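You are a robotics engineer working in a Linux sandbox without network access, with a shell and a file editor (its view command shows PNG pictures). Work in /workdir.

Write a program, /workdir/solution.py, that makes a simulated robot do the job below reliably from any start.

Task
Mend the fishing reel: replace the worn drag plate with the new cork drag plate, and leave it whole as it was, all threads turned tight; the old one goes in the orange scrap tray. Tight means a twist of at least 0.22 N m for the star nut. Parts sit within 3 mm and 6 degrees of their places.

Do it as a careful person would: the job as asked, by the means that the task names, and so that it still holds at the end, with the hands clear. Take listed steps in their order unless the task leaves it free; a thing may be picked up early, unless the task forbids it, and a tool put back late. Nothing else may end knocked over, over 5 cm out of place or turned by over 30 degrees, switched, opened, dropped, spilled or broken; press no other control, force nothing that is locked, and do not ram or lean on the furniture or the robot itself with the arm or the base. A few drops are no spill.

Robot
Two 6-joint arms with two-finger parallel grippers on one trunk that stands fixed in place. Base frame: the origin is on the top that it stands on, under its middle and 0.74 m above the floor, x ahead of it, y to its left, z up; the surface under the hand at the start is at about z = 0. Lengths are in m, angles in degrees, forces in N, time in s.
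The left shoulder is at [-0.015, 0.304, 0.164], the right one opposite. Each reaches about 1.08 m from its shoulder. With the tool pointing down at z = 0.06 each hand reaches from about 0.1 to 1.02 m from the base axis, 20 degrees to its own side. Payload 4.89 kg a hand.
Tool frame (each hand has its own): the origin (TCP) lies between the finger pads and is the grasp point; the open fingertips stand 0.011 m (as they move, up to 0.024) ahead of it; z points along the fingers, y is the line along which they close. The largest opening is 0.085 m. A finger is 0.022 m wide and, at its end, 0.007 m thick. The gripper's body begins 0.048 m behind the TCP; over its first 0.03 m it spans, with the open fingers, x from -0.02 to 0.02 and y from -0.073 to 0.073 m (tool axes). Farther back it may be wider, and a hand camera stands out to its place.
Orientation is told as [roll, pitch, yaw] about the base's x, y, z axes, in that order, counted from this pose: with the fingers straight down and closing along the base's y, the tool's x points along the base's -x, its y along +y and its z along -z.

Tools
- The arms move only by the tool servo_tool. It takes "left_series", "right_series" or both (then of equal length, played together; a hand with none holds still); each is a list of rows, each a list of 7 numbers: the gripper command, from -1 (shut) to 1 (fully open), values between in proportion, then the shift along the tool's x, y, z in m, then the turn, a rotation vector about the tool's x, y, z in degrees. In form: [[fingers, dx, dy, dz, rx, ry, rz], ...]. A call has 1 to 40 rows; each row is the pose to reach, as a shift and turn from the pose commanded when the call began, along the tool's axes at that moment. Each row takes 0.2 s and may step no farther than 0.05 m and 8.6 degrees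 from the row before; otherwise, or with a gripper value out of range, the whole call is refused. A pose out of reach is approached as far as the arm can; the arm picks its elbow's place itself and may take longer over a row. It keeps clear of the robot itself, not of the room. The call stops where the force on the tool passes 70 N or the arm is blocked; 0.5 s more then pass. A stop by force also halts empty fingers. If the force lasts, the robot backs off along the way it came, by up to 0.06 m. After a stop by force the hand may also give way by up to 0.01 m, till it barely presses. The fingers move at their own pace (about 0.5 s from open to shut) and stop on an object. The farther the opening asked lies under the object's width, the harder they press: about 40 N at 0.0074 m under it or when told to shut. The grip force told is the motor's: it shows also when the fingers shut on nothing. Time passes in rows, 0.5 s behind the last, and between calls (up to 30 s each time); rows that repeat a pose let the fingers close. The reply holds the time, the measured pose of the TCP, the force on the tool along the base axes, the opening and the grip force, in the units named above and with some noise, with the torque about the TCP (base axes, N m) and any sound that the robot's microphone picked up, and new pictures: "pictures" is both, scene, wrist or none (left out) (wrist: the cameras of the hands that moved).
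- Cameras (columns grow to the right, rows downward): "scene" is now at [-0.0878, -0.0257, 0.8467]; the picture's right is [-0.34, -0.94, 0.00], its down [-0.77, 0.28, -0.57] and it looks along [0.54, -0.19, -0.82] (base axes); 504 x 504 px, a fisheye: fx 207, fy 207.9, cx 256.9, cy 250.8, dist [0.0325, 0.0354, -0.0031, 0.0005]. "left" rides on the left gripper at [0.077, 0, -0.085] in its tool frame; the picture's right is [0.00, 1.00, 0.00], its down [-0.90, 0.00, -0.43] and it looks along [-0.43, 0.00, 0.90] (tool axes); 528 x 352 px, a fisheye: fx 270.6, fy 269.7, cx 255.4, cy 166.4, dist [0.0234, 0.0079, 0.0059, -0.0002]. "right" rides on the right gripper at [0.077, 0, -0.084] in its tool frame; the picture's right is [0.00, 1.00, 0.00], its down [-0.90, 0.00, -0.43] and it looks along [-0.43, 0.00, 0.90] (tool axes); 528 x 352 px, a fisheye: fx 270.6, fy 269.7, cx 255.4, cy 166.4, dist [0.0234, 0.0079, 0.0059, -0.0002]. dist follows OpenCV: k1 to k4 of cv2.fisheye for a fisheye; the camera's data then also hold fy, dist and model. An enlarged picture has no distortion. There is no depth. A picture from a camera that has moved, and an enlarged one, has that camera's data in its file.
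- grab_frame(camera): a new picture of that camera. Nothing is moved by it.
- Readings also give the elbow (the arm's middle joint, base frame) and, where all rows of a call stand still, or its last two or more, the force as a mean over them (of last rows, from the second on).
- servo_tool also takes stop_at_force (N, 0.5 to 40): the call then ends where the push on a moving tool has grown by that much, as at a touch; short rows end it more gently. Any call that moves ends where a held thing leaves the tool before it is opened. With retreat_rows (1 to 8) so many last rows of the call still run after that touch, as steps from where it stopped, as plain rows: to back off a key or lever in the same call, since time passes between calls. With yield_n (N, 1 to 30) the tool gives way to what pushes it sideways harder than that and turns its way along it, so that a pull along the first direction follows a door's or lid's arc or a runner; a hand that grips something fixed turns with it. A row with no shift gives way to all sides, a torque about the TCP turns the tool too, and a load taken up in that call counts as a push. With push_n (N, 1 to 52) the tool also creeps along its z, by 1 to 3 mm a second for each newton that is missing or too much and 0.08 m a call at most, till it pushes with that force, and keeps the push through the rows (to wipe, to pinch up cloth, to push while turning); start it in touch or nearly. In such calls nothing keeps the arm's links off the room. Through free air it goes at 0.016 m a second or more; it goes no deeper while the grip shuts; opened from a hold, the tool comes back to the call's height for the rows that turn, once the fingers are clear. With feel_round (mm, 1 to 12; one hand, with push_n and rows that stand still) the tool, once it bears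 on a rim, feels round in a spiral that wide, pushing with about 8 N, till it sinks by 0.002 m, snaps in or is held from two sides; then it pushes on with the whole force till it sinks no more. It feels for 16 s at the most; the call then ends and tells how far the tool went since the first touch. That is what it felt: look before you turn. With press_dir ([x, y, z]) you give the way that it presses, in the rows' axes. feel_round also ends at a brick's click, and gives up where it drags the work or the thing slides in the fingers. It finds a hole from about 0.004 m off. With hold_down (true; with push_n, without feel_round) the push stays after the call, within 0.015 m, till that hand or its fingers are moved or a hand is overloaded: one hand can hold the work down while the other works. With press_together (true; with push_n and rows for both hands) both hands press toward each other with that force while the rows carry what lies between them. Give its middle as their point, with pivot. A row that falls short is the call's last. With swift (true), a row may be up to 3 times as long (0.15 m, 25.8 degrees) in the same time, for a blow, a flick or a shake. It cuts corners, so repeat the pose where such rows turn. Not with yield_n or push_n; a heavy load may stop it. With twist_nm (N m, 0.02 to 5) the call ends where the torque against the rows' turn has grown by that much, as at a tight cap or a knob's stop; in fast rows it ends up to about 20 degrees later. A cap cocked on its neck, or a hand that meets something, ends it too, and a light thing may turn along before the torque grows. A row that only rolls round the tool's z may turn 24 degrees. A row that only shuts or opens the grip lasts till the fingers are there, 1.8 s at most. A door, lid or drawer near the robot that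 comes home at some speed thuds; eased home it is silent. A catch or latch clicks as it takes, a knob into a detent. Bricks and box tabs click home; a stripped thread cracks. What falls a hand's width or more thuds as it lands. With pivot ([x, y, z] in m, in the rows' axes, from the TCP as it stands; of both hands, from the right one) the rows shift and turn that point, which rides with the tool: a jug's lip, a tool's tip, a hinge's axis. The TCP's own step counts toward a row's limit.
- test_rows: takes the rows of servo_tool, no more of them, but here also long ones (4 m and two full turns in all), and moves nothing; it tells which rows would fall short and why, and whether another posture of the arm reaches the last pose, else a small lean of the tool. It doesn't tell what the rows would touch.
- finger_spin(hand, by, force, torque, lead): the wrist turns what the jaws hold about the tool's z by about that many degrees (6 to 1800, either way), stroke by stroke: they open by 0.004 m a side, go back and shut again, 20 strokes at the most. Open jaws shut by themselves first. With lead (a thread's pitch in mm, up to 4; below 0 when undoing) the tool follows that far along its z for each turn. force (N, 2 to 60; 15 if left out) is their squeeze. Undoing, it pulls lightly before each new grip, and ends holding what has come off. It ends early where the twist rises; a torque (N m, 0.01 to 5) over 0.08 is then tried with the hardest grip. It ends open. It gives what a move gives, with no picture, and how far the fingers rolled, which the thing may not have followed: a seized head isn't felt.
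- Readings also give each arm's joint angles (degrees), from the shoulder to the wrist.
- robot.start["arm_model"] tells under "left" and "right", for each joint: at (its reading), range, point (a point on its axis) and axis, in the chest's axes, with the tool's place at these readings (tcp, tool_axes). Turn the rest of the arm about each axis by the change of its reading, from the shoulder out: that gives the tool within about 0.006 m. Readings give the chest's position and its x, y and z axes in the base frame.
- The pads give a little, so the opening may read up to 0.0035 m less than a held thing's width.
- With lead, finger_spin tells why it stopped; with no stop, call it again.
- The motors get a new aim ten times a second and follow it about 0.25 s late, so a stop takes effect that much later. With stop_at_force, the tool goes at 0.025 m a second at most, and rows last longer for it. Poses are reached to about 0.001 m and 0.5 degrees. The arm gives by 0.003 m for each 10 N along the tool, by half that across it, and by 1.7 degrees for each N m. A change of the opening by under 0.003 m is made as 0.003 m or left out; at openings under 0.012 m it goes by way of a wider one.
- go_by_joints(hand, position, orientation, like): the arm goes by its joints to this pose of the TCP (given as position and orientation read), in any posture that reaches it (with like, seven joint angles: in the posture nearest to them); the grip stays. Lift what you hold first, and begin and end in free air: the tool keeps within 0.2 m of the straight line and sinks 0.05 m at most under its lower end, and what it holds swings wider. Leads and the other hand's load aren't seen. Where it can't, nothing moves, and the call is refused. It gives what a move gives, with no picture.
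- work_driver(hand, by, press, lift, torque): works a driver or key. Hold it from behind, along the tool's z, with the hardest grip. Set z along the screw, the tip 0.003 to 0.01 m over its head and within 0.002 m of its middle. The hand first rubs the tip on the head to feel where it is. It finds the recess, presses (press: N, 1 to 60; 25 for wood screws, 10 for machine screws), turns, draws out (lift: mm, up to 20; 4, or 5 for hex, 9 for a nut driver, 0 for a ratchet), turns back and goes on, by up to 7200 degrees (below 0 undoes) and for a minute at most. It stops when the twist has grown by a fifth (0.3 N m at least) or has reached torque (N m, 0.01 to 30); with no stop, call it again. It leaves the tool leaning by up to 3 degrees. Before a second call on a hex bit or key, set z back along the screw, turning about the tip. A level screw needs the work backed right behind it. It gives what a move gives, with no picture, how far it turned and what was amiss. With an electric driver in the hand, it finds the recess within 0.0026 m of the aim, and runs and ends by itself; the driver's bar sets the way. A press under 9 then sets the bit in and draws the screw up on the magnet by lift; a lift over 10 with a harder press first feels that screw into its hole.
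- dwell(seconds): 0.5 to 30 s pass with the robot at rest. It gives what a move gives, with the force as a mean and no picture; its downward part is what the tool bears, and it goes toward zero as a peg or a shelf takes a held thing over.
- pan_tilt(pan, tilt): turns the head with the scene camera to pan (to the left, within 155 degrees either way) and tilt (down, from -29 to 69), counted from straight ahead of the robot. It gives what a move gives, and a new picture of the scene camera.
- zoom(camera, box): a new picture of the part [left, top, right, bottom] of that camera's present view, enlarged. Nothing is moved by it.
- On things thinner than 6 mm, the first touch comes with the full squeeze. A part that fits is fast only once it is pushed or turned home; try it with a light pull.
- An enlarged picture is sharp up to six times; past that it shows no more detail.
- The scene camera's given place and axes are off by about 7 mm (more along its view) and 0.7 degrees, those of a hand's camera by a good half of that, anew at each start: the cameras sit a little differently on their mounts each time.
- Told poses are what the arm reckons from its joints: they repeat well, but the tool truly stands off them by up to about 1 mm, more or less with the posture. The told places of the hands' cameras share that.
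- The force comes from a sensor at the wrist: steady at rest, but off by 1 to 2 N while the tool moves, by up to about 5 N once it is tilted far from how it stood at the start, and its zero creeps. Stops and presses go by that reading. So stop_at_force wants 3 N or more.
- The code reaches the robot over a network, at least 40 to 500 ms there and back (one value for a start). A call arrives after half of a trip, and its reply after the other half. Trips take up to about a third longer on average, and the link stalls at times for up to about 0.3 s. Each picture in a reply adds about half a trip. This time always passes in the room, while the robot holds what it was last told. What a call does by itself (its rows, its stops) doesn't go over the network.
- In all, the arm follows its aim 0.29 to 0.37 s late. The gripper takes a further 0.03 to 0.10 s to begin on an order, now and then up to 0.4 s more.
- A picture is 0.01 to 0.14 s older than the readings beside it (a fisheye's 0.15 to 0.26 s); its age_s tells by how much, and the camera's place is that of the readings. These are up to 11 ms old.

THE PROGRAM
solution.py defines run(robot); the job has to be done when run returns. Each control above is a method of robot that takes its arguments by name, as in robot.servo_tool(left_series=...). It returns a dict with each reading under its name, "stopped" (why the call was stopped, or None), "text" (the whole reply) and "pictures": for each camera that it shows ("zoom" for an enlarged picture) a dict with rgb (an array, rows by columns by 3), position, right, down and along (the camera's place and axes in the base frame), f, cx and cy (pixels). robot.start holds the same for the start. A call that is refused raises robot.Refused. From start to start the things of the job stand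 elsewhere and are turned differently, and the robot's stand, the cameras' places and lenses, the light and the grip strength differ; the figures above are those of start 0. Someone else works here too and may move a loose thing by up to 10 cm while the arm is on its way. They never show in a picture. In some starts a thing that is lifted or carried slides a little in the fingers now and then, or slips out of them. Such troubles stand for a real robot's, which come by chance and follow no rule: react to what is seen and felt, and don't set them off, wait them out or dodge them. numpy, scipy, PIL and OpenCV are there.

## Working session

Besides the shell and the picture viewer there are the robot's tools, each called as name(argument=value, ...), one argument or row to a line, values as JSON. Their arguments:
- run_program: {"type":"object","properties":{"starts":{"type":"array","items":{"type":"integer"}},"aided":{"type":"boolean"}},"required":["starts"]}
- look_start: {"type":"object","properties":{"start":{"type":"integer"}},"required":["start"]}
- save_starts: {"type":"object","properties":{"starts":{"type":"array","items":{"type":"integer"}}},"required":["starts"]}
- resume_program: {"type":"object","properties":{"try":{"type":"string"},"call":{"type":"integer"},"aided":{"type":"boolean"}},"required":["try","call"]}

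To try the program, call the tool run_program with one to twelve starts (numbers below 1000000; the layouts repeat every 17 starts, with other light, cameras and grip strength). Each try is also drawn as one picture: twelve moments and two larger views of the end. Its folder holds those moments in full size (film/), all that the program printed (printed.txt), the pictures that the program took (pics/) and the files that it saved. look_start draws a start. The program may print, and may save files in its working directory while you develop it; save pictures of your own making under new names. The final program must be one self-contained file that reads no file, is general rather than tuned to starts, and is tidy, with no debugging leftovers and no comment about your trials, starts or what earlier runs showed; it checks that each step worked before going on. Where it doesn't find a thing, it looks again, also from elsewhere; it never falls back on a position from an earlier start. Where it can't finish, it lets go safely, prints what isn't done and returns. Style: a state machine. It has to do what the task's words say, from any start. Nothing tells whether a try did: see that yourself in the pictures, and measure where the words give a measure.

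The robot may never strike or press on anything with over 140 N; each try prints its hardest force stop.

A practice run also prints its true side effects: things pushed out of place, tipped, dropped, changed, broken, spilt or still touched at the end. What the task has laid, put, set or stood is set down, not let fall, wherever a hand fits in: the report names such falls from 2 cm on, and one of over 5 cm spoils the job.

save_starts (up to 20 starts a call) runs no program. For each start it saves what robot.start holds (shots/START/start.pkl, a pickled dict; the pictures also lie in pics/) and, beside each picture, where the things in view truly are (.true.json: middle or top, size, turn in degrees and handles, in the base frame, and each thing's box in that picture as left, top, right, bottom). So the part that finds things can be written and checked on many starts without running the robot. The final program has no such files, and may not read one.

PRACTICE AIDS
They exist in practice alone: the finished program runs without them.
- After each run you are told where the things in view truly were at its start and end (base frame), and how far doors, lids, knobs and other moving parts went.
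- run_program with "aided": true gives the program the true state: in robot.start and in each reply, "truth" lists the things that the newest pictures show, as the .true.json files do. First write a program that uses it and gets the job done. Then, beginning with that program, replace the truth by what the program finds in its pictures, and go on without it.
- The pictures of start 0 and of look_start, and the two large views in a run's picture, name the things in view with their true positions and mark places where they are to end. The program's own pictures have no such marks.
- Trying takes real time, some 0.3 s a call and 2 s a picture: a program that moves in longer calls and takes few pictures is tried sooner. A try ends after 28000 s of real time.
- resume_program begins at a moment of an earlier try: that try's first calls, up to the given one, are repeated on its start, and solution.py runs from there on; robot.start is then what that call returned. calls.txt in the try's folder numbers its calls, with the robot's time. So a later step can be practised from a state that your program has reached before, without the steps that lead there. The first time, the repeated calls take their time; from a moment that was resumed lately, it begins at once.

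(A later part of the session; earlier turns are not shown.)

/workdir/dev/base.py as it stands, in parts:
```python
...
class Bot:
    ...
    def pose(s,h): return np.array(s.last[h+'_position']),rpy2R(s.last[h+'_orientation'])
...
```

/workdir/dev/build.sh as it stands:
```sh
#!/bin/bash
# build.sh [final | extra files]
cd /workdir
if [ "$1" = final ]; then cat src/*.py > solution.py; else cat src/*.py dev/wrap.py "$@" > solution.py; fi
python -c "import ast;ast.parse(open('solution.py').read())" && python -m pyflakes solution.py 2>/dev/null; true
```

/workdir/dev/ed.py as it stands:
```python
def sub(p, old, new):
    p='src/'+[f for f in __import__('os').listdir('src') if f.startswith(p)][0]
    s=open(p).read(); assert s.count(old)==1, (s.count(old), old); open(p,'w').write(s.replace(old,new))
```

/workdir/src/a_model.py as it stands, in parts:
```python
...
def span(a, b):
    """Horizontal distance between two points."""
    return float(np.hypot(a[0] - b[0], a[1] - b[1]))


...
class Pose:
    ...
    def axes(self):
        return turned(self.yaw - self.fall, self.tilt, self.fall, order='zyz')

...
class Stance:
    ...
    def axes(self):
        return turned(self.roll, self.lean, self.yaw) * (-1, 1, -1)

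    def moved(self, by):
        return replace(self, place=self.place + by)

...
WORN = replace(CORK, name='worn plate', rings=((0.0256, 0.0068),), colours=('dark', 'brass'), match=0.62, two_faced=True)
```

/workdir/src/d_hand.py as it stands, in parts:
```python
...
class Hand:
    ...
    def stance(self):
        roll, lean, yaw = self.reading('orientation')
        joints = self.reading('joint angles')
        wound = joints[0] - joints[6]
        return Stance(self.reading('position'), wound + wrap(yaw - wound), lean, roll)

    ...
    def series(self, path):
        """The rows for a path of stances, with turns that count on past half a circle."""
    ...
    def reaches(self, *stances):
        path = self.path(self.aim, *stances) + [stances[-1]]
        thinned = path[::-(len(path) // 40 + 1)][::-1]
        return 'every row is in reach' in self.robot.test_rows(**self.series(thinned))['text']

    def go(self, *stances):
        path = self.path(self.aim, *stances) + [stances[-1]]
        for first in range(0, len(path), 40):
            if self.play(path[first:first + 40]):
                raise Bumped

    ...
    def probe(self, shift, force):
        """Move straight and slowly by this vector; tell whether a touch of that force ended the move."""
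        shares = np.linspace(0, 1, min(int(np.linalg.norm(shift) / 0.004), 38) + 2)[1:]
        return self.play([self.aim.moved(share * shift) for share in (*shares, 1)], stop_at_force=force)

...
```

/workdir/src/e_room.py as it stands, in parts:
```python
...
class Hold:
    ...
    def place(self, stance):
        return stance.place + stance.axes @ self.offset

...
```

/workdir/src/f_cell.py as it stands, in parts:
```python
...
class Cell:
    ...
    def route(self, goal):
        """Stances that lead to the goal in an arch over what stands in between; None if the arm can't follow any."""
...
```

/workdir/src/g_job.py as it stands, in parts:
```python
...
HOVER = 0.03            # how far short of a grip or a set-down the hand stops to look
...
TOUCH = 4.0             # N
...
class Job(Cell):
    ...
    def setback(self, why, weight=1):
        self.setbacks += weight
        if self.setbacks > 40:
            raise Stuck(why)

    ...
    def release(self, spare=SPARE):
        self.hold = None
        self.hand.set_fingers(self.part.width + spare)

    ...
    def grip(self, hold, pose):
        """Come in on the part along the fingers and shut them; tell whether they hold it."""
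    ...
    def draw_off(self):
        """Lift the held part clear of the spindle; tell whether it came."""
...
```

run_program(
  starts=[300,301,302,303,304,305,306,307,308,309,310,311],
)

```text
start 300: the program ran to its end; ended at 529 s after 544 calls; force stops 0; side effects: none; picture: runs/037_start300/film.png
truly, at the start (base frame, m): new cork drag plate middle [0.166, -0.28, 0.005], turned 26.0 degrees; reel spool middle [0.251, -0.173, 0.072], turned -45.0 degrees; brass collar middle [0.251, -0.173, 0.097], turned -45.0 degrees; star nut middle [0.251, -0.173, 0.109], turned -45.0 degrees; scrap top [0.245, -0.386, 0.004], turned 151.0 degrees; reel leaflet middle [0.508, 0.049, 0.133], turned -48.0 degrees; orange scrap tray middle [0.245, -0.386, 0.01], turned 151.0 degrees
truly, at the end (base frame, m): new cork drag plate middle [0.166, -0.28, 0.005], turned 26.0 degrees; reel spool middle [0.199, -0.029, 0.024], turned -19.0 degrees; star nut middle [0.15, -0.12, 0.006], turned -150.0 degrees; worn drag plate middle [0.246, -0.387, 0.009], turned -106.0 degrees; scrap top [0.245, -0.386, 0.004], turned 151.0 degrees; orange scrap tray middle [0.245, -0.386, 0.01], turned 151.0 degrees
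Not done, because there is no clear way to handle the cork plate: the cork plate is not on the reel; the spool is not on the reel; the collar is not on the reel; the star nut is not on the reel; the star nut has not been tightened.
t=529 calls=544 setbacks=2 Stuck@put_on:cork give_up:cork

start 301: the program ran to its end; ended at 502 s after 316 calls; force stops 0; side effects: none; picture: runs/037_start301/film.png
truly, at the start (base frame, m): new cork drag plate middle [0.13, -0.276, 0.005], turned 10.0 degrees; reel spool middle [0.305, -0.15, 0.072], turned -90.0 degrees; brass collar middle [0.305, -0.15, 0.097], turned -90.0 degrees; star nut middle [0.305, -0.15, 0.109], turned -90.0 degrees; scrap top [0.321, -0.354, 0.004], turned -94.0 degrees; reel leaflet middle [0.617, -0.034, 0.133], turned -95.0 degrees; orange scrap tray middle [0.321, -0.354, 0.01], turned -94.0 degrees; blue fishing line spool middle [0.64, -0.61, 0.011], turned -90.0 degrees
truly, at the end (base frame, m): new cork drag plate middle [0.305, -0.15, 0.045], turned 10.0 degrees; reel spool middle [0.305, -0.15, 0.072], turned -90.0 degrees; brass collar middle [0.305, -0.15, 0.097], turned -90.0 degrees; star nut middle [0.305, -0.15, 0.109], turned 95.0 degrees; worn drag plate middle [0.322, -0.356, 0.009], turned 167.0 degrees; scrap top [0.321, -0.354, 0.004], turned -94.0 degrees; orange scrap tray middle [0.321, -0.354, 0.01], turned -94.0 degrees; reel leaflet middle [0.617, -0.034, 0.133], turned -95.0 degrees
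Done: the cork plate is in, the star nut is tight and the worn plate lies in the tray.
t=502 calls=316 setbacks=2 Slipped@lift_off:worn Slipped@put_on:spoo rescue:spoo

start 302: the program ran to its end; ended at 393 s after 249 calls; force stops 0; side effects: none; picture: runs/037_start302/film.png
truly, at the start (base frame, m): new cork drag plate middle [0.282, -0.245, 0.005], turned -86.0 degrees; reel spool middle [0.305, -0.15, 0.072], turned -90.0 degrees; brass collar middle [0.305, -0.15, 0.097], turned -90.0 degrees; star nut middle [0.305, -0.15, 0.109], turned -90.0 degrees; scrap top [0.118, -0.213, 0.004], turned -27.0 degrees; reel leaflet middle [0.647, -0.122, 0.133], turned -85.0 degrees; blue fishing line spool middle [0.64, -0.61, 0.011], turned -90.0 degrees
truly, at the end (base frame, m): new cork drag plate middle [0.305, -0.15, 0.045], turned -70.0 degrees; reel spool middle [0.305, -0.15, 0.072], turned -90.0 degrees; brass collar middle [0.305, -0.15, 0.097], turned -91.0 degrees; star nut middle [0.305, -0.15, 0.109], turned 91.0 degrees; worn drag plate middle [0.119, -0.214, 0.009], turned -75.0 degrees; scrap top [0.118, -0.213, 0.004], turned -27.0 degrees; orange scrap tray middle [0.118, -0.213, 0.01], turned -27.0 degrees; reel leaflet middle [0.647, -0.122, 0.133], turned -85.0 degrees
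Done: the cork plate is in, the star nut is tight and the worn plate lies in the tray.
t=393 calls=249 setbacks=0

start 303: the program ran to its end; ended at 442 s after 249 calls; force stops 0; side effects: none; picture: runs/037_start303/film.png
truly, at the start (base frame, m): new cork drag plate middle [0.101, -0.207, 0.005], turned -109.0 degrees; reel spool middle [0.18, -0.102, 0.072], turned -45.0 degrees; brass collar middle [0.18, -0.102, 0.097], turned -45.0 degrees; star nut middle [0.18, -0.102, 0.109], turned -45.0 degrees; scrap top [0.311, -0.188, 0.004], turned 113.0 degrees; reel leaflet middle [0.363, 0.068, 0.133], turned -44.0 degrees
truly, at the end (base frame, m): new cork drag plate middle [0.18, -0.103, 0.045], turned -108.0 degrees; reel spool middle [0.181, -0.102, 0.072], turned -45.0 degrees; brass collar middle [0.181, -0.102, 0.097], turned -45.0 degrees; star nut middle [0.18, -0.102, 0.109], turned -178.0 degrees; worn drag plate middle [0.312, -0.189, 0.009], turned -60.0 degrees; scrap top [0.311, -0.188, 0.004], turned 113.0 degrees; reel leaflet middle [0.363, 0.068, 0.133], turned -44.0 degrees; orange scrap tray middle [0.311, -0.188, 0.01], turned 113.0 degrees
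Done: the cork plate is in, the star nut is tight and the worn plate lies in the tray.
t=442 calls=249 setbacks=0

start 304: the program ran to its end; ended at 416 s after 247 calls; force stops 0; side effects: none; picture: runs/037_start304/film.png
truly, at the start (base frame, m): new cork drag plate middle [0.374, -0.213, 0.005], turned -74.0 degrees; reel spool middle [0.18, -0.102, 0.072], turned -45.0 degrees; star nut middle [0.18, -0.102, 0.109], turned -45.0 degrees; scrap top [0.218, -0.322, 0.004], turned 0.0 degrees; reel leaflet middle [0.421, -0.029, 0.133], turned -47.0 degrees; blue fishing line spool middle [0.742, -0.191, 0.011], turned -45.0 degrees
truly, at the end (base frame, m): new cork drag plate middle [0.18, -0.103, 0.045], turned -44.0 degrees; reel spool middle [0.18, -0.102, 0.072], turned -45.0 degrees; brass collar middle [0.18, -0.102, 0.097], turned -46.0 degrees; star nut middle [0.18, -0.102, 0.109], turned -177.0 degrees; worn drag plate middle [0.217, -0.322, 0.009], turned -76.0 degrees; scrap top [0.218, -0.322, 0.004], turned 0.0 degrees; reel leaflet middle [0.421, -0.029, 0.133], turned -47.0 degrees; orange scrap tray middle [0.218, -0.322, 0.01], turned 0.0 degrees
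Done: the cork plate is in, the star nut is tight and the worn plate lies in the tray.
t=416 calls=247 setbacks=0

start 305: the program ran to its end; ended at 535 s after 319 calls; force stops 0; side effects: none; picture: runs/037_start305/film.png
truly, at the start (base frame, m): new cork drag plate middle [0.198, -0.337, 0.005], turned -119.0 degrees; reel spool middle [0.305, -0.15, 0.072], turned -90.0 degrees; brass collar middle [0.305, -0.15, 0.097], turned -90.0 degrees; star nut middle [0.305, -0.15, 0.109], turned -90.0 degrees; scrap top [0.332, -0.506, 0.004], turned -86.0 degrees; reel leaflet middle [0.576, -0.243, 0.133], turned -103.0 degrees; orange scrap tray middle [0.332, -0.506, 0.01], turned -86.0 degrees; blue fishing line spool middle [0.64, -0.61, 0.011], turned -90.0 degrees
truly, at the end (base frame, m): new cork drag plate middle [0.305, -0.15, 0.045], turned -89.0 degrees; reel spool middle [0.305, -0.15, 0.072], turned -87.0 degrees; brass collar middle [0.305, -0.15, 0.097], turned -90.0 degrees; star nut middle [0.305, -0.15, 0.109], turned 95.0 degrees; worn drag plate middle [0.331, -0.507, 0.009], turned -164.0 degrees; scrap top [0.332, -0.506, 0.004], turned -86.0 degrees; reel leaflet middle [0.576, -0.243, 0.133], turned -103.0 degrees
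Done: the cork plate is in, the star nut is tight and the worn plate lies in the tray.
t=535 calls=319 setbacks=2 Slipped@fetch:coll

start 306: the program ran to its end; ended at 507 s after 289 calls; force stops 0; side effects: none; picture: runs/037_start306/film.png
truly, at the start (base frame, m): new cork drag plate middle [0.234, -0.204, 0.005], turned 114.0 degrees; reel spool middle [0.18, -0.102, 0.072], turned -45.0 degrees; brass collar middle [0.18, -0.102, 0.097], turned -45.0 degrees; star nut middle [0.18, -0.102, 0.109], turned -45.0 degrees; scrap top [0.364, -0.412, 0.004], turned -47.0 degrees; reel leaflet middle [0.37, 0.003, 0.133], turned -47.0 degrees; orange scrap tray middle [0.364, -0.412, 0.01], turned -47.0 degrees
truly, at the end (base frame, m): new cork drag plate middle [0.181, -0.102, 0.045], turned 142.0 degrees; reel spool middle [0.18, -0.102, 0.072], turned -45.0 degrees; brass collar middle [0.181, -0.102, 0.097], turned -51.0 degrees; star nut middle [0.18, -0.102, 0.109], turned 179.0 degrees; worn drag plate middle [0.365, -0.413, 0.009], turned -135.0 degrees; scrap top [0.364, -0.412, 0.004], turned -47.0 degrees; reel leaflet middle [0.37, 0.003, 0.133], turned -47.0 degrees
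Done: the cork plate is in, the star nut is tight and the worn plate lies in the tray.
t=507 calls=289 setbacks=1 Slipped@put_on:coll

start 307: the program ran to its end; ended at 428 s after 256 calls; force stops 0; side effects: none; picture: runs/037_start307/film.png
truly, at the start (base frame, m): new cork drag plate middle [0.166, -0.323, 0.005], turned 158.0 degrees; reel spool middle [0.251, -0.173, 0.072], turned -45.0 degrees; brass collar middle [0.251, -0.173, 0.097], turned -45.0 degrees; star nut middle [0.251, -0.173, 0.109], turned -45.0 degrees; scrap top [0.473, -0.453, 0.004], turned -31.0 degrees; orange scrap tray middle [0.473, -0.453, 0.01], turned -31.0 degrees; reel leaflet middle [0.427, 0.029, 0.133], turned -34.0 degrees
truly, at the end (base frame, m): new cork drag plate middle [0.251, -0.173, 0.045], turned -172.0 degrees; reel spool middle [0.251, -0.173, 0.072], turned -45.0 degrees; brass collar middle [0.251, -0.173, 0.097], turned -45.0 degrees; star nut middle [0.251, -0.173, 0.109], turned 152.0 degrees; worn drag plate middle [0.473, -0.455, 0.009], turned -135.0 degrees; scrap top [0.473, -0.453, 0.004], turned -31.0 degrees; reel leaflet middle [0.427, 0.029, 0.133], turned -34.0 degrees
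Done: the cork plate is in, the star nut is tight and the worn plate lies in the tray.
t=428 calls=256 setbacks=0

start 308: the program ran to its end; ended at 438 s after 249 calls; force stops 0; side effects: none; picture: runs/037_start308/film.png
truly, at the start (base frame, m): new cork drag plate middle [0.21, -0.312, 0.005], turned -141.0 degrees; reel spool middle [0.251, -0.173, 0.072], turned -45.0 degrees; star nut middle [0.251, -0.173, 0.109], turned -45.0 degrees; scrap top [0.45, -0.386, 0.004], turned -51.0 degrees; blue fishing line spool middle [0.813, -0.262, 0.011], turned -45.0 degrees; reel leaflet middle [0.472, 0.055, 0.133], turned -31.0 degrees; orange scrap tray middle [0.45, -0.386, 0.01], turned -51.0 degrees
truly, at the end (base frame, m): new cork drag plate middle [0.251, -0.173, 0.045], turned -111.0 degrees; reel spool middle [0.251, -0.173, 0.072], turned -45.0 degrees; brass collar middle [0.251, -0.173, 0.097], turned -46.0 degrees; star nut middle [0.251, -0.173, 0.109], turned 157.0 degrees; worn drag plate middle [0.451, -0.387, 0.009], turned -90.0 degrees; scrap top [0.45, -0.386, 0.004], turned -51.0 degrees; reel leaflet middle [0.472, 0.055, 0.133], turned -31.0 degrees; orange scrap tray middle [0.45, -0.386, 0.01], turned -51.0 degrees
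Done: the cork plate is in, the star nut is tight and the worn plate lies in the tray.
t=438 calls=249 setbacks=0

start 309: the program ran to its end; ended at 417 s after 249 calls; force stops 0; side effects: none; picture: runs/037_start309/film.png
truly, at the start (base frame, m): new cork drag plate middle [0.242, -0.333, 0.005], turned -58.0 degrees; reel spool middle [0.251, -0.173, 0.072], turned -45.0 degrees; brass collar middle [0.251, -0.173, 0.097], turned -45.0 degrees; star nut middle [0.251, -0.173, 0.109], turned -45.0 degrees; scrap top [0.566, -0.314, 0.004], turned -30.0 degrees; reel leaflet middle [0.511, 0.038, 0.133], turned -46.0 degrees; orange scrap tray middle [0.566, -0.314, 0.01], turned -30.0 degrees
truly, at the end (base frame, m): new cork drag plate middle [0.251, -0.173, 0.045], turned -12.0 degrees; reel spool middle [0.251, -0.173, 0.072], turned -45.0 degrees; brass collar middle [0.251, -0.173, 0.097], turned -45.0 degrees; star nut middle [0.251, -0.173, 0.109], turned 151.0 degrees; worn drag plate middle [0.568, -0.315, 0.009], turned -75.0 degrees; scrap top [0.566, -0.314, 0.004], turned -30.0 degrees; reel leaflet middle [0.511, 0.038, 0.133], turned -46.0 degrees
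Done: the cork plate is in, the star nut is tight and the worn plate lies in the tray.
t=417 calls=249 setbacks=0

start 310: the program ran to its end; ended at 487 s after 251 calls; force stops 0; side effects: none; picture: runs/037_start310/film.png
truly, at the start (base frame, m): new cork drag plate middle [0.074, -0.278, 0.005], turned -114.0 degrees; reel spool middle [0.18, -0.102, 0.072], turned -45.0 degrees; brass collar middle [0.18, -0.102, 0.097], turned -45.0 degrees; star nut middle [0.18, -0.102, 0.109], turned -45.0 degrees; scrap top [0.307, -0.201, 0.004], turned -89.0 degrees; reel leaflet middle [0.39, 0.008, 0.133], turned -42.0 degrees; orange scrap tray middle [0.307, -0.201, 0.01], turned -89.0 degrees
truly, at the end (base frame, m): new cork drag plate middle [0.18, -0.103, 0.045], turned -114.0 degrees; reel spool middle [0.181, -0.102, 0.072], turned -45.0 degrees; brass collar middle [0.18, -0.102, 0.097], turned -45.0 degrees; star nut middle [0.18, -0.102, 0.109], turned -175.0 degrees; worn drag plate middle [0.308, -0.201, 0.009], turned -75.0 degrees; scrap top [0.307, -0.201, 0.004], turned -89.0 degrees; reel leaflet middle [0.39, 0.008, 0.133], turned -42.0 degrees; orange scrap tray middle [0.307, -0.201, 0.01], turned -89.0 degrees
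Done: the cork plate is in, the star nut is tight and the worn plate lies in the tray.
t=486 calls=251 setbacks=0

start 311: the program ran to its end; ended at 406 s after 251 calls; force stops 0; side effects: none; picture: runs/037_start311/film.png
truly, at the start (base frame, m): new cork drag plate middle [0.209, -0.178, 0.005], turned 154.0 degrees; reel spool middle [0.18, -0.102, 0.072], turned -45.0 degrees; star nut middle [0.18, -0.102, 0.109], turned -45.0 degrees; scrap top [0.332, -0.334, 0.004], turned -157.0 degrees; reel leaflet middle [0.362, 0.034, 0.133], turned -50.0 degrees; blue fishing line spool middle [0.742, -0.191, 0.011], turned -45.0 degrees
truly, at the end (base frame, m): new cork drag plate middle [0.18, -0.103, 0.045], turned 169.0 degrees; reel spool middle [0.18, -0.103, 0.072], turned -45.0 degrees; brass collar middle [0.18, -0.102, 0.097], turned -45.0 degrees; star nut middle [0.18, -0.102, 0.109], turned -174.0 degrees; worn drag plate middle [0.334, -0.335, 0.009], turned -61.0 degrees; scrap top [0.332, -0.334, 0.004], turned -157.0 degrees; reel leaflet middle [0.362, 0.034, 0.133], turned -50.0 degrees; orange scrap tray middle [0.332, -0.334, 0.01], turned -157.0 degrees
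Done: the cork plate is in, the star nut is tight and the worn plate lies in the tray.
t=406 calls=251 setbacks=0
```

```bash
cd /workdir; awk '/== fetch cork/{f=1} f' runs/037_start300/log.txt | sed -E 's/ T \[[^]]*\]//; s/^[0-9]+ +test/test/; s/row [0-9, ]+/row N/g; s/[0-9.]+ (m|degrees)/X/g' | cut -c1-190 | uniq -c | head -60
```

```text
      1 == fetch cork plate call 133
      1 test right hand would fall short: row N(row N: the arm would meet the robot's body; short by X and X; no clear posture reaches the last
      2 test right hand would fall short: row N(row N: the arm would meet the robot's body; short by X and X; no clear posture reaches the l
      1 139 278.5 fetch/approach/travel/go 8  [181.1 -274.8 51.9] [0.0, 25.1, 15.0] F [0.7, 0.3, -1.1] w70.4 f0 j-5  
      1    see15 fetch/look_again/see_lying/see cork plate OK [165.6 -280.4 0.0] off [0.4 -1.8 0.0] edge [0.81 0.75] col 1.00 yaw 0.0
      1 142 281.5 fetch/grip/settle 0  [181.9 -276.0 52.0] [0.0, 25.1, 15.1] F [0.8, 0.8, -1.2] w70.4 f0 j-6  
      1 143 284.3 fetch/grip/probe 9 {'stop_at_force': 8.0} [170.9 -278.6 27.8] [0.0, 25.1, 15.1] F [0.5, 0.7, -0.6] w70.4 f0 j-6  right hand out of reach, approached as far as the arm can: row N(ro
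      1 144 287.2 fetch/grip/let_go/probe 9 {'stop_at_force': 12.0} [183.1 -275.8 54.5] [0.0, 25.1, 15.1] F [0.6, 0.4, -1.3] w70.4 f0 j-6  
      1 == fetch cork plate call 144
      1 test right hand would fall short: row N(row N: the arm would meet the robot's body; short by X and X; no clear posture reaches the last 
      1 149 290.9 fetch/approach/travel/go 1  [183.1 -275.8 54.5] [0.0, 25.1, 15.1] F [0.5, 0.4, -1.4] w70.4 f0 j-6  
      1    see16 fetch/look_again/see_lying/see cork plate OK [165.7 -280.3 0.0] off [0.1 0.1 0.0] edge [0.81 0.75] col 1.00 yaw 0.0
      1 152 293.8 fetch/grip/settle 0  [182.2 -275.3 51.4] [0.0, 25.1, 15.1] F [0.3, 0.5, -1.3] w70.4 f0 j-5  
      1 153 296.8 fetch/grip/probe 9 {'stop_at_force': 8.0} [170.8 -278.9 27.4] [0.0, 25.1, 15.1] F [0.6, 0.5, -1.1] w70.4 f0 j-6  
      1 154 299.9 fetch/grip/let_go/probe 9 {'stop_at_force': 12.0} [183.6 -276.0 54.1] [0.0, 25.1, 15.1] F [0.1, 1.0, -1.5] w70.4 f0 j-6  
      1 == fetch cork plate call 154
      1 test right hand would fall short: row N(row N: the arm would meet the robot's body; short by X and X; no clear posture reaches the last 
      1 159 303.3 fetch/approach/travel/go 1  [183.5 -276.0 54.0] [0.0, 25.1, 15.1] F [0.5, 1.0, -1.5] w70.4 f0 j-6  
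      1    see17 fetch/look_again/see_lying/see cork plate OK [165.8 -280.6 0.0] off [0.2 -0.2 0.0] edge [0.82 0.76] col 1.00 yaw 0.0
      1 162 306.2 fetch/grip/settle 0  [182.3 -276.3 51.6] [0.0, 25.1, 15.1] F [0.3, 0.7, -1.0] w70.4 f0 j-6  
      1 163 309.1 fetch/grip/probe 9 {'stop_at_force': 8.0} [171.2 -278.7 27.1] [0.0, 25.1, 15.1] F [0.4, 0.7, -0.9] w70.4 f0 j-6  
      1 164 311.3 fetch/grip/shut/set_fingers 1  [171.4 -279.1 27.6] [-0.2, 25.0, 15.0] F [0.6, 1.7, 2.6] w49.9 f37 j-6  
      1 165 312.6 fetch/go 2  [171.3 -279.1 28.5] [-0.1, 25.1, 15.0] F [0.1, 0.4, -1.7] w49.9 f37 j-6  right hand out of reach, approached as far as the arm can: row N(row N: the arm would meet the 
      1    see18 fetch/check_hold/see cork plate OK [165.7 -280.6 1.6] off [-0.0 0.1 0.7] edge [0.76 0.57] col 1.00 yaw 0.0
      1 == put_on cork plate call 166
     54 test right hand would fall short: row N(row N: the arm would meet the robot's body; short by X and X; another posture of the arm reaches t
      1 !! put_on Stuck('there is no clear way to handle the cork plate')
      1 == give_up cork plate call 220
     74 test right hand would fall short: row N(row N: the arm would meet the robot's body; short by X and X; another posture of the arm reaches t
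      1 test right hand would fall short: row N(row N: the arm would meet the robot's body; short by X and X; 
      5 test right hand would fall short: row N(row N: the arm would meet the robot's body; short by X and X; another posture of the arm reaches t
      1 test right hand would fall short: row N(row N: the arm would meet the robot's body; short by X and X; 
      5 test right hand would fall short: row N(row N: the arm would meet the robot's body; short by X and X; another posture of the arm reaches t
      1 test right hand would fall short: row N(row N: the arm would meet the robot's body; short by X and 0
      2 test right hand would fall short: row N(row N: the arm would meet the robot's body; short by X and X; another posture of the arm reaches t
      1 test right hand would fall short: row N(row N: the arm would meet the robot's body; short by X and X; another 
      5 test right hand would fall short: row N(row N: the arm would meet the robot's body; short by X and X; another posture of the arm reaches t
      1 test right hand would fall short: row N(row N: the arm would meet the robot's body; short by X and X; anot
      5 test right hand would fall short: row N(row N: the arm would meet the robot's body; short by X and X; another posture of the arm reaches t
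      1 test right hand would fall short: row N(row N: the arm would meet the robot's body; short by X and X; another post
    219 test right hand would fall short: row N(row N: the arm would meet the robot's body; short by X and X; another posture of the arm reaches t
      1 542 526.1 give_up/probe 9 {'stop_at_force': 4.0} [171.6 -278.9 27.5] [-0.2, 25.1, 15.0] F [0.8, 0.6, -0.2] w49.9 f37 j-6 stopped in row N(right hand): the force on the tool changed by as muc
      1 543 527.7 give_up/release/set_fingers 1  [171.4 -279.0 27.4] [-0.2, 25.1, 15.0] F [0.4, 0.4, -1.2] w70.4 f0 j-6  
      1 544 529.0 give_up/probe 40 {'stop_at_force': 20.0} [171.4 -279.2 29.6] [-0.2, 25.1, 15.0] F [0.1, 0.6, -1.1] w70.4 f0 j-6  right hand out of reach, approached as far as the arm can: row N(ro
```

```bash
cd /workdir && grep -n "^143 \|^165 \|^544 " runs/037_start300/log.txt | cut -c1-700; sed -n '/^166 \|^165 \|^143 \|^139 /p' runs/037_start300/calls.txt | cut -c1-400; grep -l "out of reach" runs/0{24,25,26,27,28,29,30,31,32,33,34,35,36,37}*/log.txt; cat dev/ds.py | head -30; ls dev
```

```text
131:143 284.3 fetch/grip/probe 9 {'stop_at_force': 8.0} [170.9 -278.6 27.8] [0.0, 25.1, 15.1] F [0.5, 0.7, -0.6] T [-0.13, 0.12, 0.08] w70.4 f0 j-6  right hand out of reach, approached as far as the arm can: row 8 (row 8: the arm would meet the robot's body; short by 0.003 m and 0.0 degrees)
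147:165 312.6 fetch/go 2  [171.3 -279.1 28.5] [-0.1, 25.1, 15.0] F [0.1, 0.4, -1.7] T [-0.11, 0.1, 0.07] w49.9 f37 j-6  right hand out of reach, approached as far as the arm can: row 1 (row 1: the arm would meet the robot's body; short by 0.019 m and 0.0 degrees)
529:544 529.0 give_up/probe 40 {'stop_at_force': 20.0} [171.4 -279.2 29.6] [-0.2, 25.1, 15.0] F [0.1, 0.6, -1.1] T [-0.13, 0.09, 0.05] w70.4 f0 j-6  right hand out of reach, approached as far as the arm can: row 1 (row 1: the arm would meet the robot's body; short by 0.004 m and 0.0 degrees)
139 278.5 s servo_tool
143 284.3 s servo_tool
165 312.6 s servo_tool
166 313.1 s zoom
runs/024_start2/log.txt
runs/028_start101/log.txt
runs/030_start211/log.txt
runs/032_start6/log.txt
runs/033_start12/log.txt
runs/034_start10/log.txt
runs/035_start12/log.txt
runs/037_start300/log.txt
runs/037_start309/log.txt
import pickle,glob,numpy as np,cv2,sys
sys.path.insert(0,'/workdir/dev')
def dataset(pat='runs/016_*/data.pkl'):
    fs=sorted(glob.glob('/workdir/'+pat),key=lambda f:int(f.split('start')[1].split('/')[0]))
    return {int(f.split('start')[1].split('/')[0]):pickle.load(open(f,'rb')) for f in fs}
def grid(ims,cols,out='/workdir/pics/m.png',w=None):
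    if w: ims=[cv2.resize(i,None,fx=w/i.shape[1],fy=w/i.shape[1],interpolation=cv2.INTER_AREA) for i in ims]
    ims=[np.dstack([i]*3) if i.ndim==2 else i for i in ims]
    H=max(i.shape[0] for i in ims); W=max(i.shape[1] for i in ims)
    ims=[np.pad(i,((0,H-i.shape[0]),(0,W-i.shape[1]),(0,0))) for i in ims]
    ims+=[ims[0]*0]*(-len(ims)%cols)
    cv2.imwrite(out,np.vstack([np.hstack(ims[i:i+cols]) for i in range(0,len(ims),cols)]).astype(np.uint8)[:,:,::-1])
base.py
build.sh
cal1.py
dd.py
ds.py
e1.py
e10.py
e11.py
e12.py
e13.py
e2.py
e3.py
e4.py
e5.py
e6.py
e7.py
e8.py
e9.py
ed.py
lg.py
meas.py
meas2.py
mont.py
show.py
showloc.py
slips.py
src_v1
src_v2
src_v3
tm1.py
tm2.py
top.py
tr1.py
tr2.py
tr3.py
tr4.py
tr5.py
ts1.py
ts2.py
tv1.py
tv2.py
tv3.py
tv4.py
tv5.py
wrap.py
x1.py
x2.py
x3.py
x4.py
x5.py
x6.py
x7.py
x8.py
```

View /workdir/runs/037_start300/film.png

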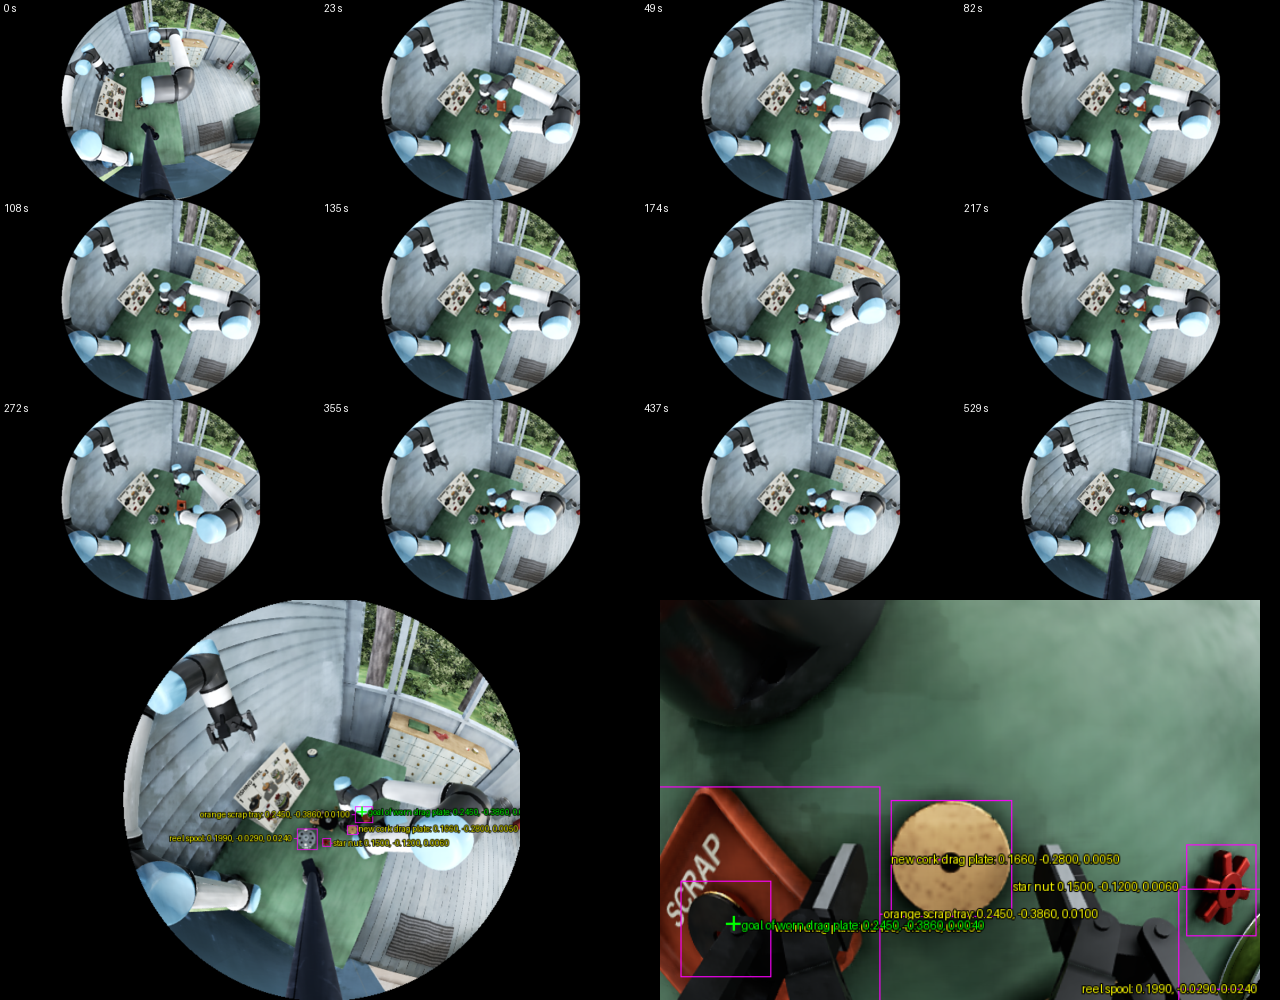

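```bash
cd /workdir && grep -H "out of reach" runs/0{24,25,26,27,28,29,30,31,32,33,34,35,36,37}*/log.txt | grep -v start300 | sed -E 's/ T \[[^]]*\]//; s/ F \[[^]]*\]//; s/runs\///; s/log.txt//; s/right hand out of reach, approached as far as the arm can//' | cut -c1-260
```

```text
024_start2/:141 228.0 fetch/grip/probe 9 {'stop_at_force': 8.0} [213.2 -311.3 29.6] [-0.2, 15.1, 15.2] w70.0 f0 j-17  : row 8 (row 8: the arm would meet the robot's body; short by 0.006 m and 0.0 degrees)
028_start101/:127 232.9 scrap/set_down/probe 11 {'stop_at_force': 4.0} [328.9 -506.9 29.1] [0.1, 25.0, -135.2] w51.3 f24 j62 stopped in row 10 (right hand): the force on the tool changed by as much as was asked; the commanded pose now lies on the row's line, a
030_start211/:164 260.6 fetch/grip/probe 9 {'stop_at_force': 8.0} [189.6 -322.9 32.7] [0.0, 24.9, 15.1] w69.5 f0 j-16  : row 7 (row 7: the arm would meet the robot's body; short by 0.005 m and 0.0 degrees)
032_start6/:164 263.8 park/set_down/probe 11 {'stop_at_force': 4.0} [200.0 -71.3 100.6] [51.8, 1.9, 14.2] w27.9 f44 j-9  : row 2 (row 2: the arm would meet the robot's body; short by 0.007 m and 0.0 degrees)
032_start6/:253 419.3 go 4  [303.0 136.9 51.8] [0.1, 69.9, 135.1] w80.2 f0 j-33  : row 1 (row 1: the arm would meet the other arm; short by 0.012 m and 0.0 degrees)
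032_start6/:255 421.4 recover/rise/go 2  [302.8 137.1 56.8] [0.1, 69.9, 135.1] w50.3 f0 j-33  : row 1 (row 1: the arm would meet the other arm; short by 0.025 m and 0.0 degrees)
032_start6/:302 500.2 go 4  [394.3 185.0 63.8] [-0.4, 69.6, 104.7] w80.2 f0 j-18  : row 3 (row 3: joint 3 at its end (1 is at the shoulder); short by 0.025 m and 0.0 degrees)
033_start12/:138 218.3 go 4  [309.6 176.6 76.4] [0.4, 69.6, 90.3] w80.6 f0 j-10  : row 3 (row 3: joint 3 at its end (1 is at the shoulder); short by 0.007 m and 0.0 degrees)
033_start12/:140 220.3 recover/rise/go 2  [308.9 174.9 96.4] [0.3, 69.5, 90.2] w49.6 f0 j-10  : row 1 (row 1: joint 3 at its end (1 is at the shoulder); short by 0.01 m and 0.0 degrees)
033_start12/:331 590.9 park/set_down/go 3  [293.5 -56.5 101.9] [53.8, -0.1, -45.2] w81.9 f0 j84  : row 2 (row 2: the arm would meet the robot's body; short by 0.008 m and 0.0 degrees)
034_start10/:122 197.4 go 4  [318.2 179.8 71.1] [0.4, 70.0, 120.5] w79.9 f0 j-22  : row 3 (row 3: the arm would meet the robot's body; short by 0.021 m and 0.0 degrees)
034_start10/:253 425.1 go 4  [231.6 80.2 106.4] [-49.7, -0.1, 90.1] w82.9 f0 j-21  : row 3 (row 3: the arm would meet the robot's body; short by 0.019 m and 0.0 degrees) hardest press of base, trunk or arm so far: 71 N stops so far: 1
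035_start12/:144 252.4 scrap/set_down/probe 11 {'stop_at_force': 4.0} [319.9 -350.5 39.3] [-0.1, 24.9, 120.0] w51.2 f37 j-116  : row 6 (row 6: the arm would meet the robot's body; short by 0.003 m and 0.0 degrees)
037_start309/:142 232.0 fetch/go 2  [243.7 -332.1 27.6] [0.1, 14.9, -15.0] w52.0 f41 j-0  : row 1 (row 1: the arm would meet the robot's body; short by 0.016 m and 0.0 degrees)
```

```bash
cd /workdir && cat > /tmp/e4.py <<'E'
import sys; sys.path.insert(0,'dev')
from ed import sub
sub('d_', '''        path = self.path(self.aim, *stances) + [stances[-1]]
        thinned = path[::-(len(path) // 40 + 1)][::-1]
        return 'every row is in reach' in self.robot.test_rows(**self.series(thinned))['text']
''', '''        """Whether the arm can follow these stances, with some leeway at the last two."""
        path = self.path(self.aim, *stances[:-1]) + [stances[-2]]
        thinned = path[::-(len(path) // 32 + 1)][::-1]
        around = [stance.moved(0.009 * way) for stance in stances[-2:] for way in (X, Y, -X, -Y)]
        return 'every row is in reach' in self.robot.test_rows(**self.series(thinned + around))['text']
''')
sub('f_', '''    def route(self, goal):
        """Stances that lead to the goal in an arch over what stands in between; None if the arm can't follow any."""
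''', '''    def routes(self, goal):
        """Series of stances that lead to the goal in an arch over what stands in between."""
''')
sub('f_', '''            if max(stance.place[2] for stance in route) < 0.42 and hand.reaches(*route):
                return route
        return None
''', '''            if max(stance.place[2] for stance in route) < 0.42:
                yield route
''')
sub('f_', '''            if (route := self.route(stance.moved(back))) and (not behind or hand.reaches(*route, stance)):
                hand.go(*route)
                return index
''', '''            for route in self.routes(stance.moved(back)):
                if hand.reaches(*route, stance):
                    hand.go(*route)
                    return index
''')
sub('g_', '''    def let_go(self, why):
''', '''    def pick_up(self, hold, pose):
        """Grip a loose part and draw it back the way the fingers came, or up the spindle; tell whether it came."""
        if not self.grip(hold, pose):
            return False
        if self.draw_off() if span(pose.place, self.reel.place) < 0.01 else self.withdraw():
            del self.lying[self.part]
            return True
        self.let_go(f'the {self.part.name} is caught')
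        return False

    def withdraw(self):
        return not self.hand.probe(-HOVER * self.hand.aim.axes[:, 2], 3 * TOUCH)

    def let_go(self, why):
''')
sub('g_', '''        self.release()
        self.hand.probe(-HOVER * self.hand.aim.axes[:, 2], 3 * TOUCH)
        self.setback(why)
''', '''        self.release()
        self.withdraw()
        self.setback(why)
''')
sub('g_', '''        if self.grip(hold, pose):
            on_spindle = span(pose.place, self.reel.place) < 0.01
            if self.draw_off() if on_spindle else not hand.probe(-HOVER * hand.aim.axes[:, 2], 3 * TOUCH):
                del self.lying[part]
                return self.scrap if part is WORN else self.park
            self.let_go(f'the {part.name} is caught')
''', '''        if self.pick_up(hold, pose):
            return self.scrap if part is WORN else self.park
''')
sub('g_', '''        hand, part, pose = self.hand, self.part, self.lying[self.part]
''', '''        part, pose = self.part, self.lying[self.part]
''')
sub('g_', '''        if not self.grip(choice[0], self.lying[part]):
            return self.fetch
        del self.lying[part]
        self.hand.go(self.hand.aim.moved(0.02 * Z))
''', '''        if not self.pick_up(choice[0], self.lying[part]):
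            return self.fetch
''')
sub('g_', '''        if not self.grip(*choice):
            return self.fetch
        del self.lying[part]
''', '''        if not self.pick_up(*choice):
            return self.fetch
''')
sub('g_', '''        self.release()
        hand.probe(max(0.25''', '''        self.release()
        self.withdraw()
        hand.probe(max(0.25''')
E
python /tmp/e4.py && grep -n "\.route\b\|reaches(" src/* dev/x[4578].py; dev/build.sh
```

```text
src/d_hand.py:119:    def reaches(self, *stances):
src/f_cell.py:107:                if hand.reaches(*route, stance):
```

run_program(
  starts=[300,309,310,302,2,211,101,12],
)

```text
start 300: the program ran to its end; ended at 518 s after 248 calls; force stops 0; side effects: none; picture: runs/038_start300/film.png
truly, at the start (base frame, m): new cork drag plate middle [0.166, -0.28, 0.005], turned 26.0 degrees; reel spool middle [0.251, -0.173, 0.072], turned -45.0 degrees; brass collar middle [0.251, -0.173, 0.097], turned -45.0 degrees; star nut middle [0.251, -0.173, 0.109], turned -45.0 degrees; scrap top [0.245, -0.386, 0.004], turned 151.0 degrees; reel leaflet middle [0.508, 0.049, 0.133], turned -48.0 degrees; orange scrap tray middle [0.245, -0.386, 0.01], turned 151.0 degrees
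truly, at the end (base frame, m): new cork drag plate middle [0.251, -0.174, 0.045], turned 26.0 degrees; reel spool middle [0.251, -0.173, 0.072], turned -45.0 degrees; brass collar middle [0.251, -0.173, 0.097], turned -37.0 degrees; star nut middle [0.251, -0.173, 0.109], turned 145.0 degrees; worn drag plate middle [0.246, -0.387, 0.009], turned -105.0 degrees; scrap top [0.245, -0.386, 0.004], turned 151.0 degrees; orange scrap tray middle [0.245, -0.386, 0.01], turned 151.0 degrees; reel leaflet middle [0.508, 0.049, 0.133], turned -48.0 degrees
Done: the cork plate is in, the star nut is tight and the worn plate lies in the tray.
t=518 calls=248 setbacks=0

start 309: the program ran to its end; ended at 418 s after 245 calls; force stops 0; side effects: none; picture: runs/038_start309/film.png
truly, at the start (base frame, m): new cork drag plate middle [0.242, -0.333, 0.005], turned -58.0 degrees; reel spool middle [0.251, -0.173, 0.072], turned -45.0 degrees; brass collar middle [0.251, -0.173, 0.097], turned -45.0 degrees; star nut middle [0.251, -0.173, 0.109], turned -45.0 degrees; scrap top [0.566, -0.314, 0.004], turned -30.0 degrees; reel leaflet middle [0.511, 0.038, 0.133], turned -46.0 degrees; orange scrap tray middle [0.566, -0.314, 0.01], turned -30.0 degrees
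truly, at the end (base frame, m): new cork drag plate middle [0.251, -0.173, 0.045], turned -12.0 degrees; reel spool middle [0.251, -0.173, 0.072], turned -45.0 degrees; brass collar middle [0.251, -0.173, 0.097], turned -46.0 degrees; star nut middle [0.251, -0.173, 0.109], turned 151.0 degrees; worn drag plate middle [0.568, -0.315, 0.009], turned -120.0 degrees; scrap top [0.566, -0.314, 0.004], turned -30.0 degrees; reel leaflet middle [0.511, 0.038, 0.133], turned -46.0 degrees
Done: the cork plate is in, the star nut is tight and the worn plate lies in the tray.
t=418 calls=245 setbacks=0

start 310: the program ran to its end; ended at 495 s after 248 calls; force stops 0; side effects: none; picture: runs/038_start310/film.png
truly, at the start (base frame, m): new cork drag plate middle [0.074, -0.278, 0.005], turned -114.0 degrees; reel spool middle [0.18, -0.102, 0.072], turned -45.0 degrees; brass collar middle [0.18, -0.102, 0.097], turned -45.0 degrees; star nut middle [0.18, -0.102, 0.109], turned -45.0 degrees; scrap top [0.307, -0.201, 0.004], turned -89.0 degrees; reel leaflet middle [0.39, 0.008, 0.133], turned -42.0 degrees; orange scrap tray middle [0.307, -0.201, 0.01], turned -89.0 degrees
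truly, at the end (base frame, m): new cork drag plate middle [0.18, -0.102, 0.045], turned -114.0 degrees; reel spool middle [0.181, -0.102, 0.072], turned -45.0 degrees; brass collar middle [0.181, -0.102, 0.097], turned -45.0 degrees; star nut middle [0.18, -0.102, 0.109], turned 178.0 degrees; worn drag plate middle [0.308, -0.201, 0.009], turned -75.0 degrees; scrap top [0.307, -0.201, 0.004], turned -89.0 degrees; reel leaflet middle [0.39, 0.008, 0.133], turned -42.0 degrees; orange scrap tray middle [0.307, -0.201, 0.01], turned -89.0 degrees
Done: the cork plate is in, the star nut is tight and the worn plate lies in the tray.
t=495 calls=248 setbacks=0

start 302: the program ran to its end; ended at 464 s after 296 calls; force stops 0; side effects: none; picture: runs/038_start302/film.png
truly, at the start (base frame, m): new cork drag plate middle [0.282, -0.245, 0.005], turned -86.0 degrees; reel spool middle [0.305, -0.15, 0.072], turned -90.0 degrees; brass collar middle [0.305, -0.15, 0.097], turned -90.0 degrees; star nut middle [0.305, -0.15, 0.109], turned -90.0 degrees; scrap top [0.118, -0.213, 0.004], turned -27.0 degrees; reel leaflet middle [0.647, -0.122, 0.133], turned -85.0 degrees; blue fishing line spool middle [0.64, -0.61, 0.011], turned -90.0 degrees
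truly, at the end (base frame, m): new cork drag plate middle [0.305, -0.15, 0.045], turned -71.0 degrees; reel spool middle [0.305, -0.15, 0.072], turned -90.0 degrees; brass collar middle [0.305, -0.15, 0.097], turned -94.0 degrees; star nut middle [0.305, -0.15, 0.109], turned 95.0 degrees; worn drag plate middle [0.119, -0.214, 0.009], turned -120.0 degrees; scrap top [0.118, -0.213, 0.004], turned -27.0 degrees; orange scrap tray middle [0.118, -0.213, 0.01], turned -27.0 degrees; reel leaflet middle [0.647, -0.122, 0.133], turned -85.0 degrees
Done: the cork plate is in, the star nut is tight and the worn plate lies in the tray.
t=464 calls=296 setbacks=2 Slipped@fetch:coll

start 2: the program ran to its end; ended at 418 s after 257 calls; force stops 0; side effects: none; picture: runs/038_start2/film.png
truly, at the start (base frame, m): new cork drag plate middle [0.21, -0.312, 0.005], turned -141.0 degrees; reel spool middle [0.251, -0.173, 0.072], turned -45.0 degrees; brass collar middle [0.251, -0.173, 0.097], turned -45.0 degrees; star nut middle [0.251, -0.173, 0.109], turned -45.0 degrees; scrap top [0.45, -0.386, 0.004], turned -51.0 degrees; blue fishing line spool middle [0.813, -0.262, 0.011], turned -45.0 degrees; reel leaflet middle [0.472, 0.055, 0.133], turned -31.0 degrees; orange scrap tray middle [0.45, -0.386, 0.01], turned -51.0 degrees
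truly, at the end (base frame, m): new cork drag plate middle [0.251, -0.173, 0.045], turned -111.0 degrees; reel spool middle [0.251, -0.173, 0.072], turned -45.0 degrees; brass collar middle [0.251, -0.173, 0.097], turned -47.0 degrees; star nut middle [0.251, -0.173, 0.109], turned 148.0 degrees; worn drag plate middle [0.451, -0.387, 0.009], turned -135.0 degrees; scrap top [0.45, -0.386, 0.004], turned -51.0 degrees; reel leaflet middle [0.472, 0.055, 0.133], turned -31.0 degrees; orange scrap tray middle [0.45, -0.386, 0.01], turned -51.0 degrees
Done: the cork plate is in, the star nut is tight and the worn plate lies in the tray.
t=418 calls=257 setbacks=0

start 211: the program ran to its end; ended at 421 s after 248 calls; force stops 0; side effects: none; picture: runs/038_start211/film.png
truly, at the start (base frame, m): new cork drag plate middle [0.182, -0.325, 0.005], turned 142.0 degrees; reel spool middle [0.251, -0.173, 0.072], turned -45.0 degrees; brass collar middle [0.251, -0.173, 0.097], turned -45.0 degrees; star nut middle [0.251, -0.173, 0.109], turned -45.0 degrees; scrap top [0.461, -0.292, 0.004], turned -129.0 degrees; reel leaflet middle [0.529, -0.001, 0.133], turned -43.0 degrees
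truly, at the end (base frame, m): new cork drag plate middle [0.251, -0.174, 0.045], turned 172.0 degrees; reel spool middle [0.251, -0.173, 0.072], turned -45.0 degrees; brass collar middle [0.252, -0.173, 0.097], turned -31.0 degrees; star nut middle [0.251, -0.173, 0.109], turned 155.0 degrees; worn drag plate middle [0.464, -0.293, 0.009], turned -72.0 degrees; scrap top [0.461, -0.292, 0.004], turned -129.0 degrees; orange scrap tray middle [0.461, -0.292, 0.01], turned -129.0 degrees; reel leaflet middle [0.529, -0.001, 0.133], turned -43.0 degrees
Done: the cork plate is in, the star nut is tight and the worn plate lies in the tray.
t=421 calls=248 setbacks=0

start 101: the program ran to its end; ended at 445 s after 245 calls; force stops 0; side effects: none; picture: runs/038_start101/film.png
truly, at the start (base frame, m): new cork drag plate middle [0.198, -0.337, 0.005], turned -119.0 degrees; reel spool middle [0.305, -0.15, 0.072], turned -90.0 degrees; brass collar middle [0.305, -0.15, 0.097], turned -90.0 degrees; star nut middle [0.305, -0.15, 0.109], turned -90.0 degrees; scrap top [0.332, -0.506, 0.004], turned -86.0 degrees; reel leaflet middle [0.576, -0.243, 0.133], turned -103.0 degrees; orange scrap tray middle [0.332, -0.506, 0.01], turned -86.0 degrees; blue fishing line spool middle [0.64, -0.61, 0.011], turned -90.0 degrees
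truly, at the end (base frame, m): new cork drag plate middle [0.305, -0.15, 0.045], turned -84.0 degrees; reel spool middle [0.305, -0.15, 0.072], turned -90.0 degrees; brass collar middle [0.305, -0.15, 0.097], turned -89.0 degrees; star nut middle [0.305, -0.15, 0.109], turned 95.0 degrees; worn drag plate middle [0.331, -0.506, 0.009], turned -179.0 degrees; scrap top [0.332, -0.506, 0.004], turned -86.0 degrees; reel leaflet middle [0.576, -0.243, 0.133], turned -103.0 degrees
Done: the cork plate is in, the star nut is tight and the worn plate lies in the tray.
t=445 calls=245 setbacks=0

start 12: the program ran to its end; ended at 442 s after 269 calls; force stops 0; side effects: none; picture: runs/038_start12/film.png
truly, at the start (base frame, m): new cork drag plate middle [0.13, -0.276, 0.005], turned 10.0 degrees; reel spool middle [0.305, -0.15, 0.072], turned -90.0 degrees; brass collar middle [0.305, -0.15, 0.097], turned -90.0 degrees; star nut middle [0.305, -0.15, 0.109], turned -90.0 degrees; scrap top [0.321, -0.354, 0.004], turned -94.0 degrees; reel leaflet middle [0.617, -0.034, 0.133], turned -95.0 degrees; blue fishing line spool middle [0.64, -0.61, 0.011], turned -90.0 degrees; orange scrap tray middle [0.321, -0.354, 0.01], turned -94.0 degrees
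truly, at the end (base frame, m): new cork drag plate middle [0.305, -0.15, 0.045], turned 10.0 degrees; reel spool middle [0.305, -0.15, 0.072], turned -94.0 degrees; brass collar middle [0.305, -0.151, 0.097], turned -90.0 degrees; star nut middle [0.305, -0.15, 0.109], turned -27.0 degrees; worn drag plate middle [0.321, -0.356, 0.009], turned -136.0 degrees; scrap top [0.321, -0.354, 0.004], turned -94.0 degrees; orange scrap tray middle [0.321, -0.354, 0.01], turned -94.0 degrees; reel leaflet middle [0.617, -0.034, 0.133], turned -95.0 degrees
Done: the cork plate is in, the star nut is tight and the worn plate lies in the tray.
t=442 calls=269 setbacks=1 Slipped@fetch:star
```

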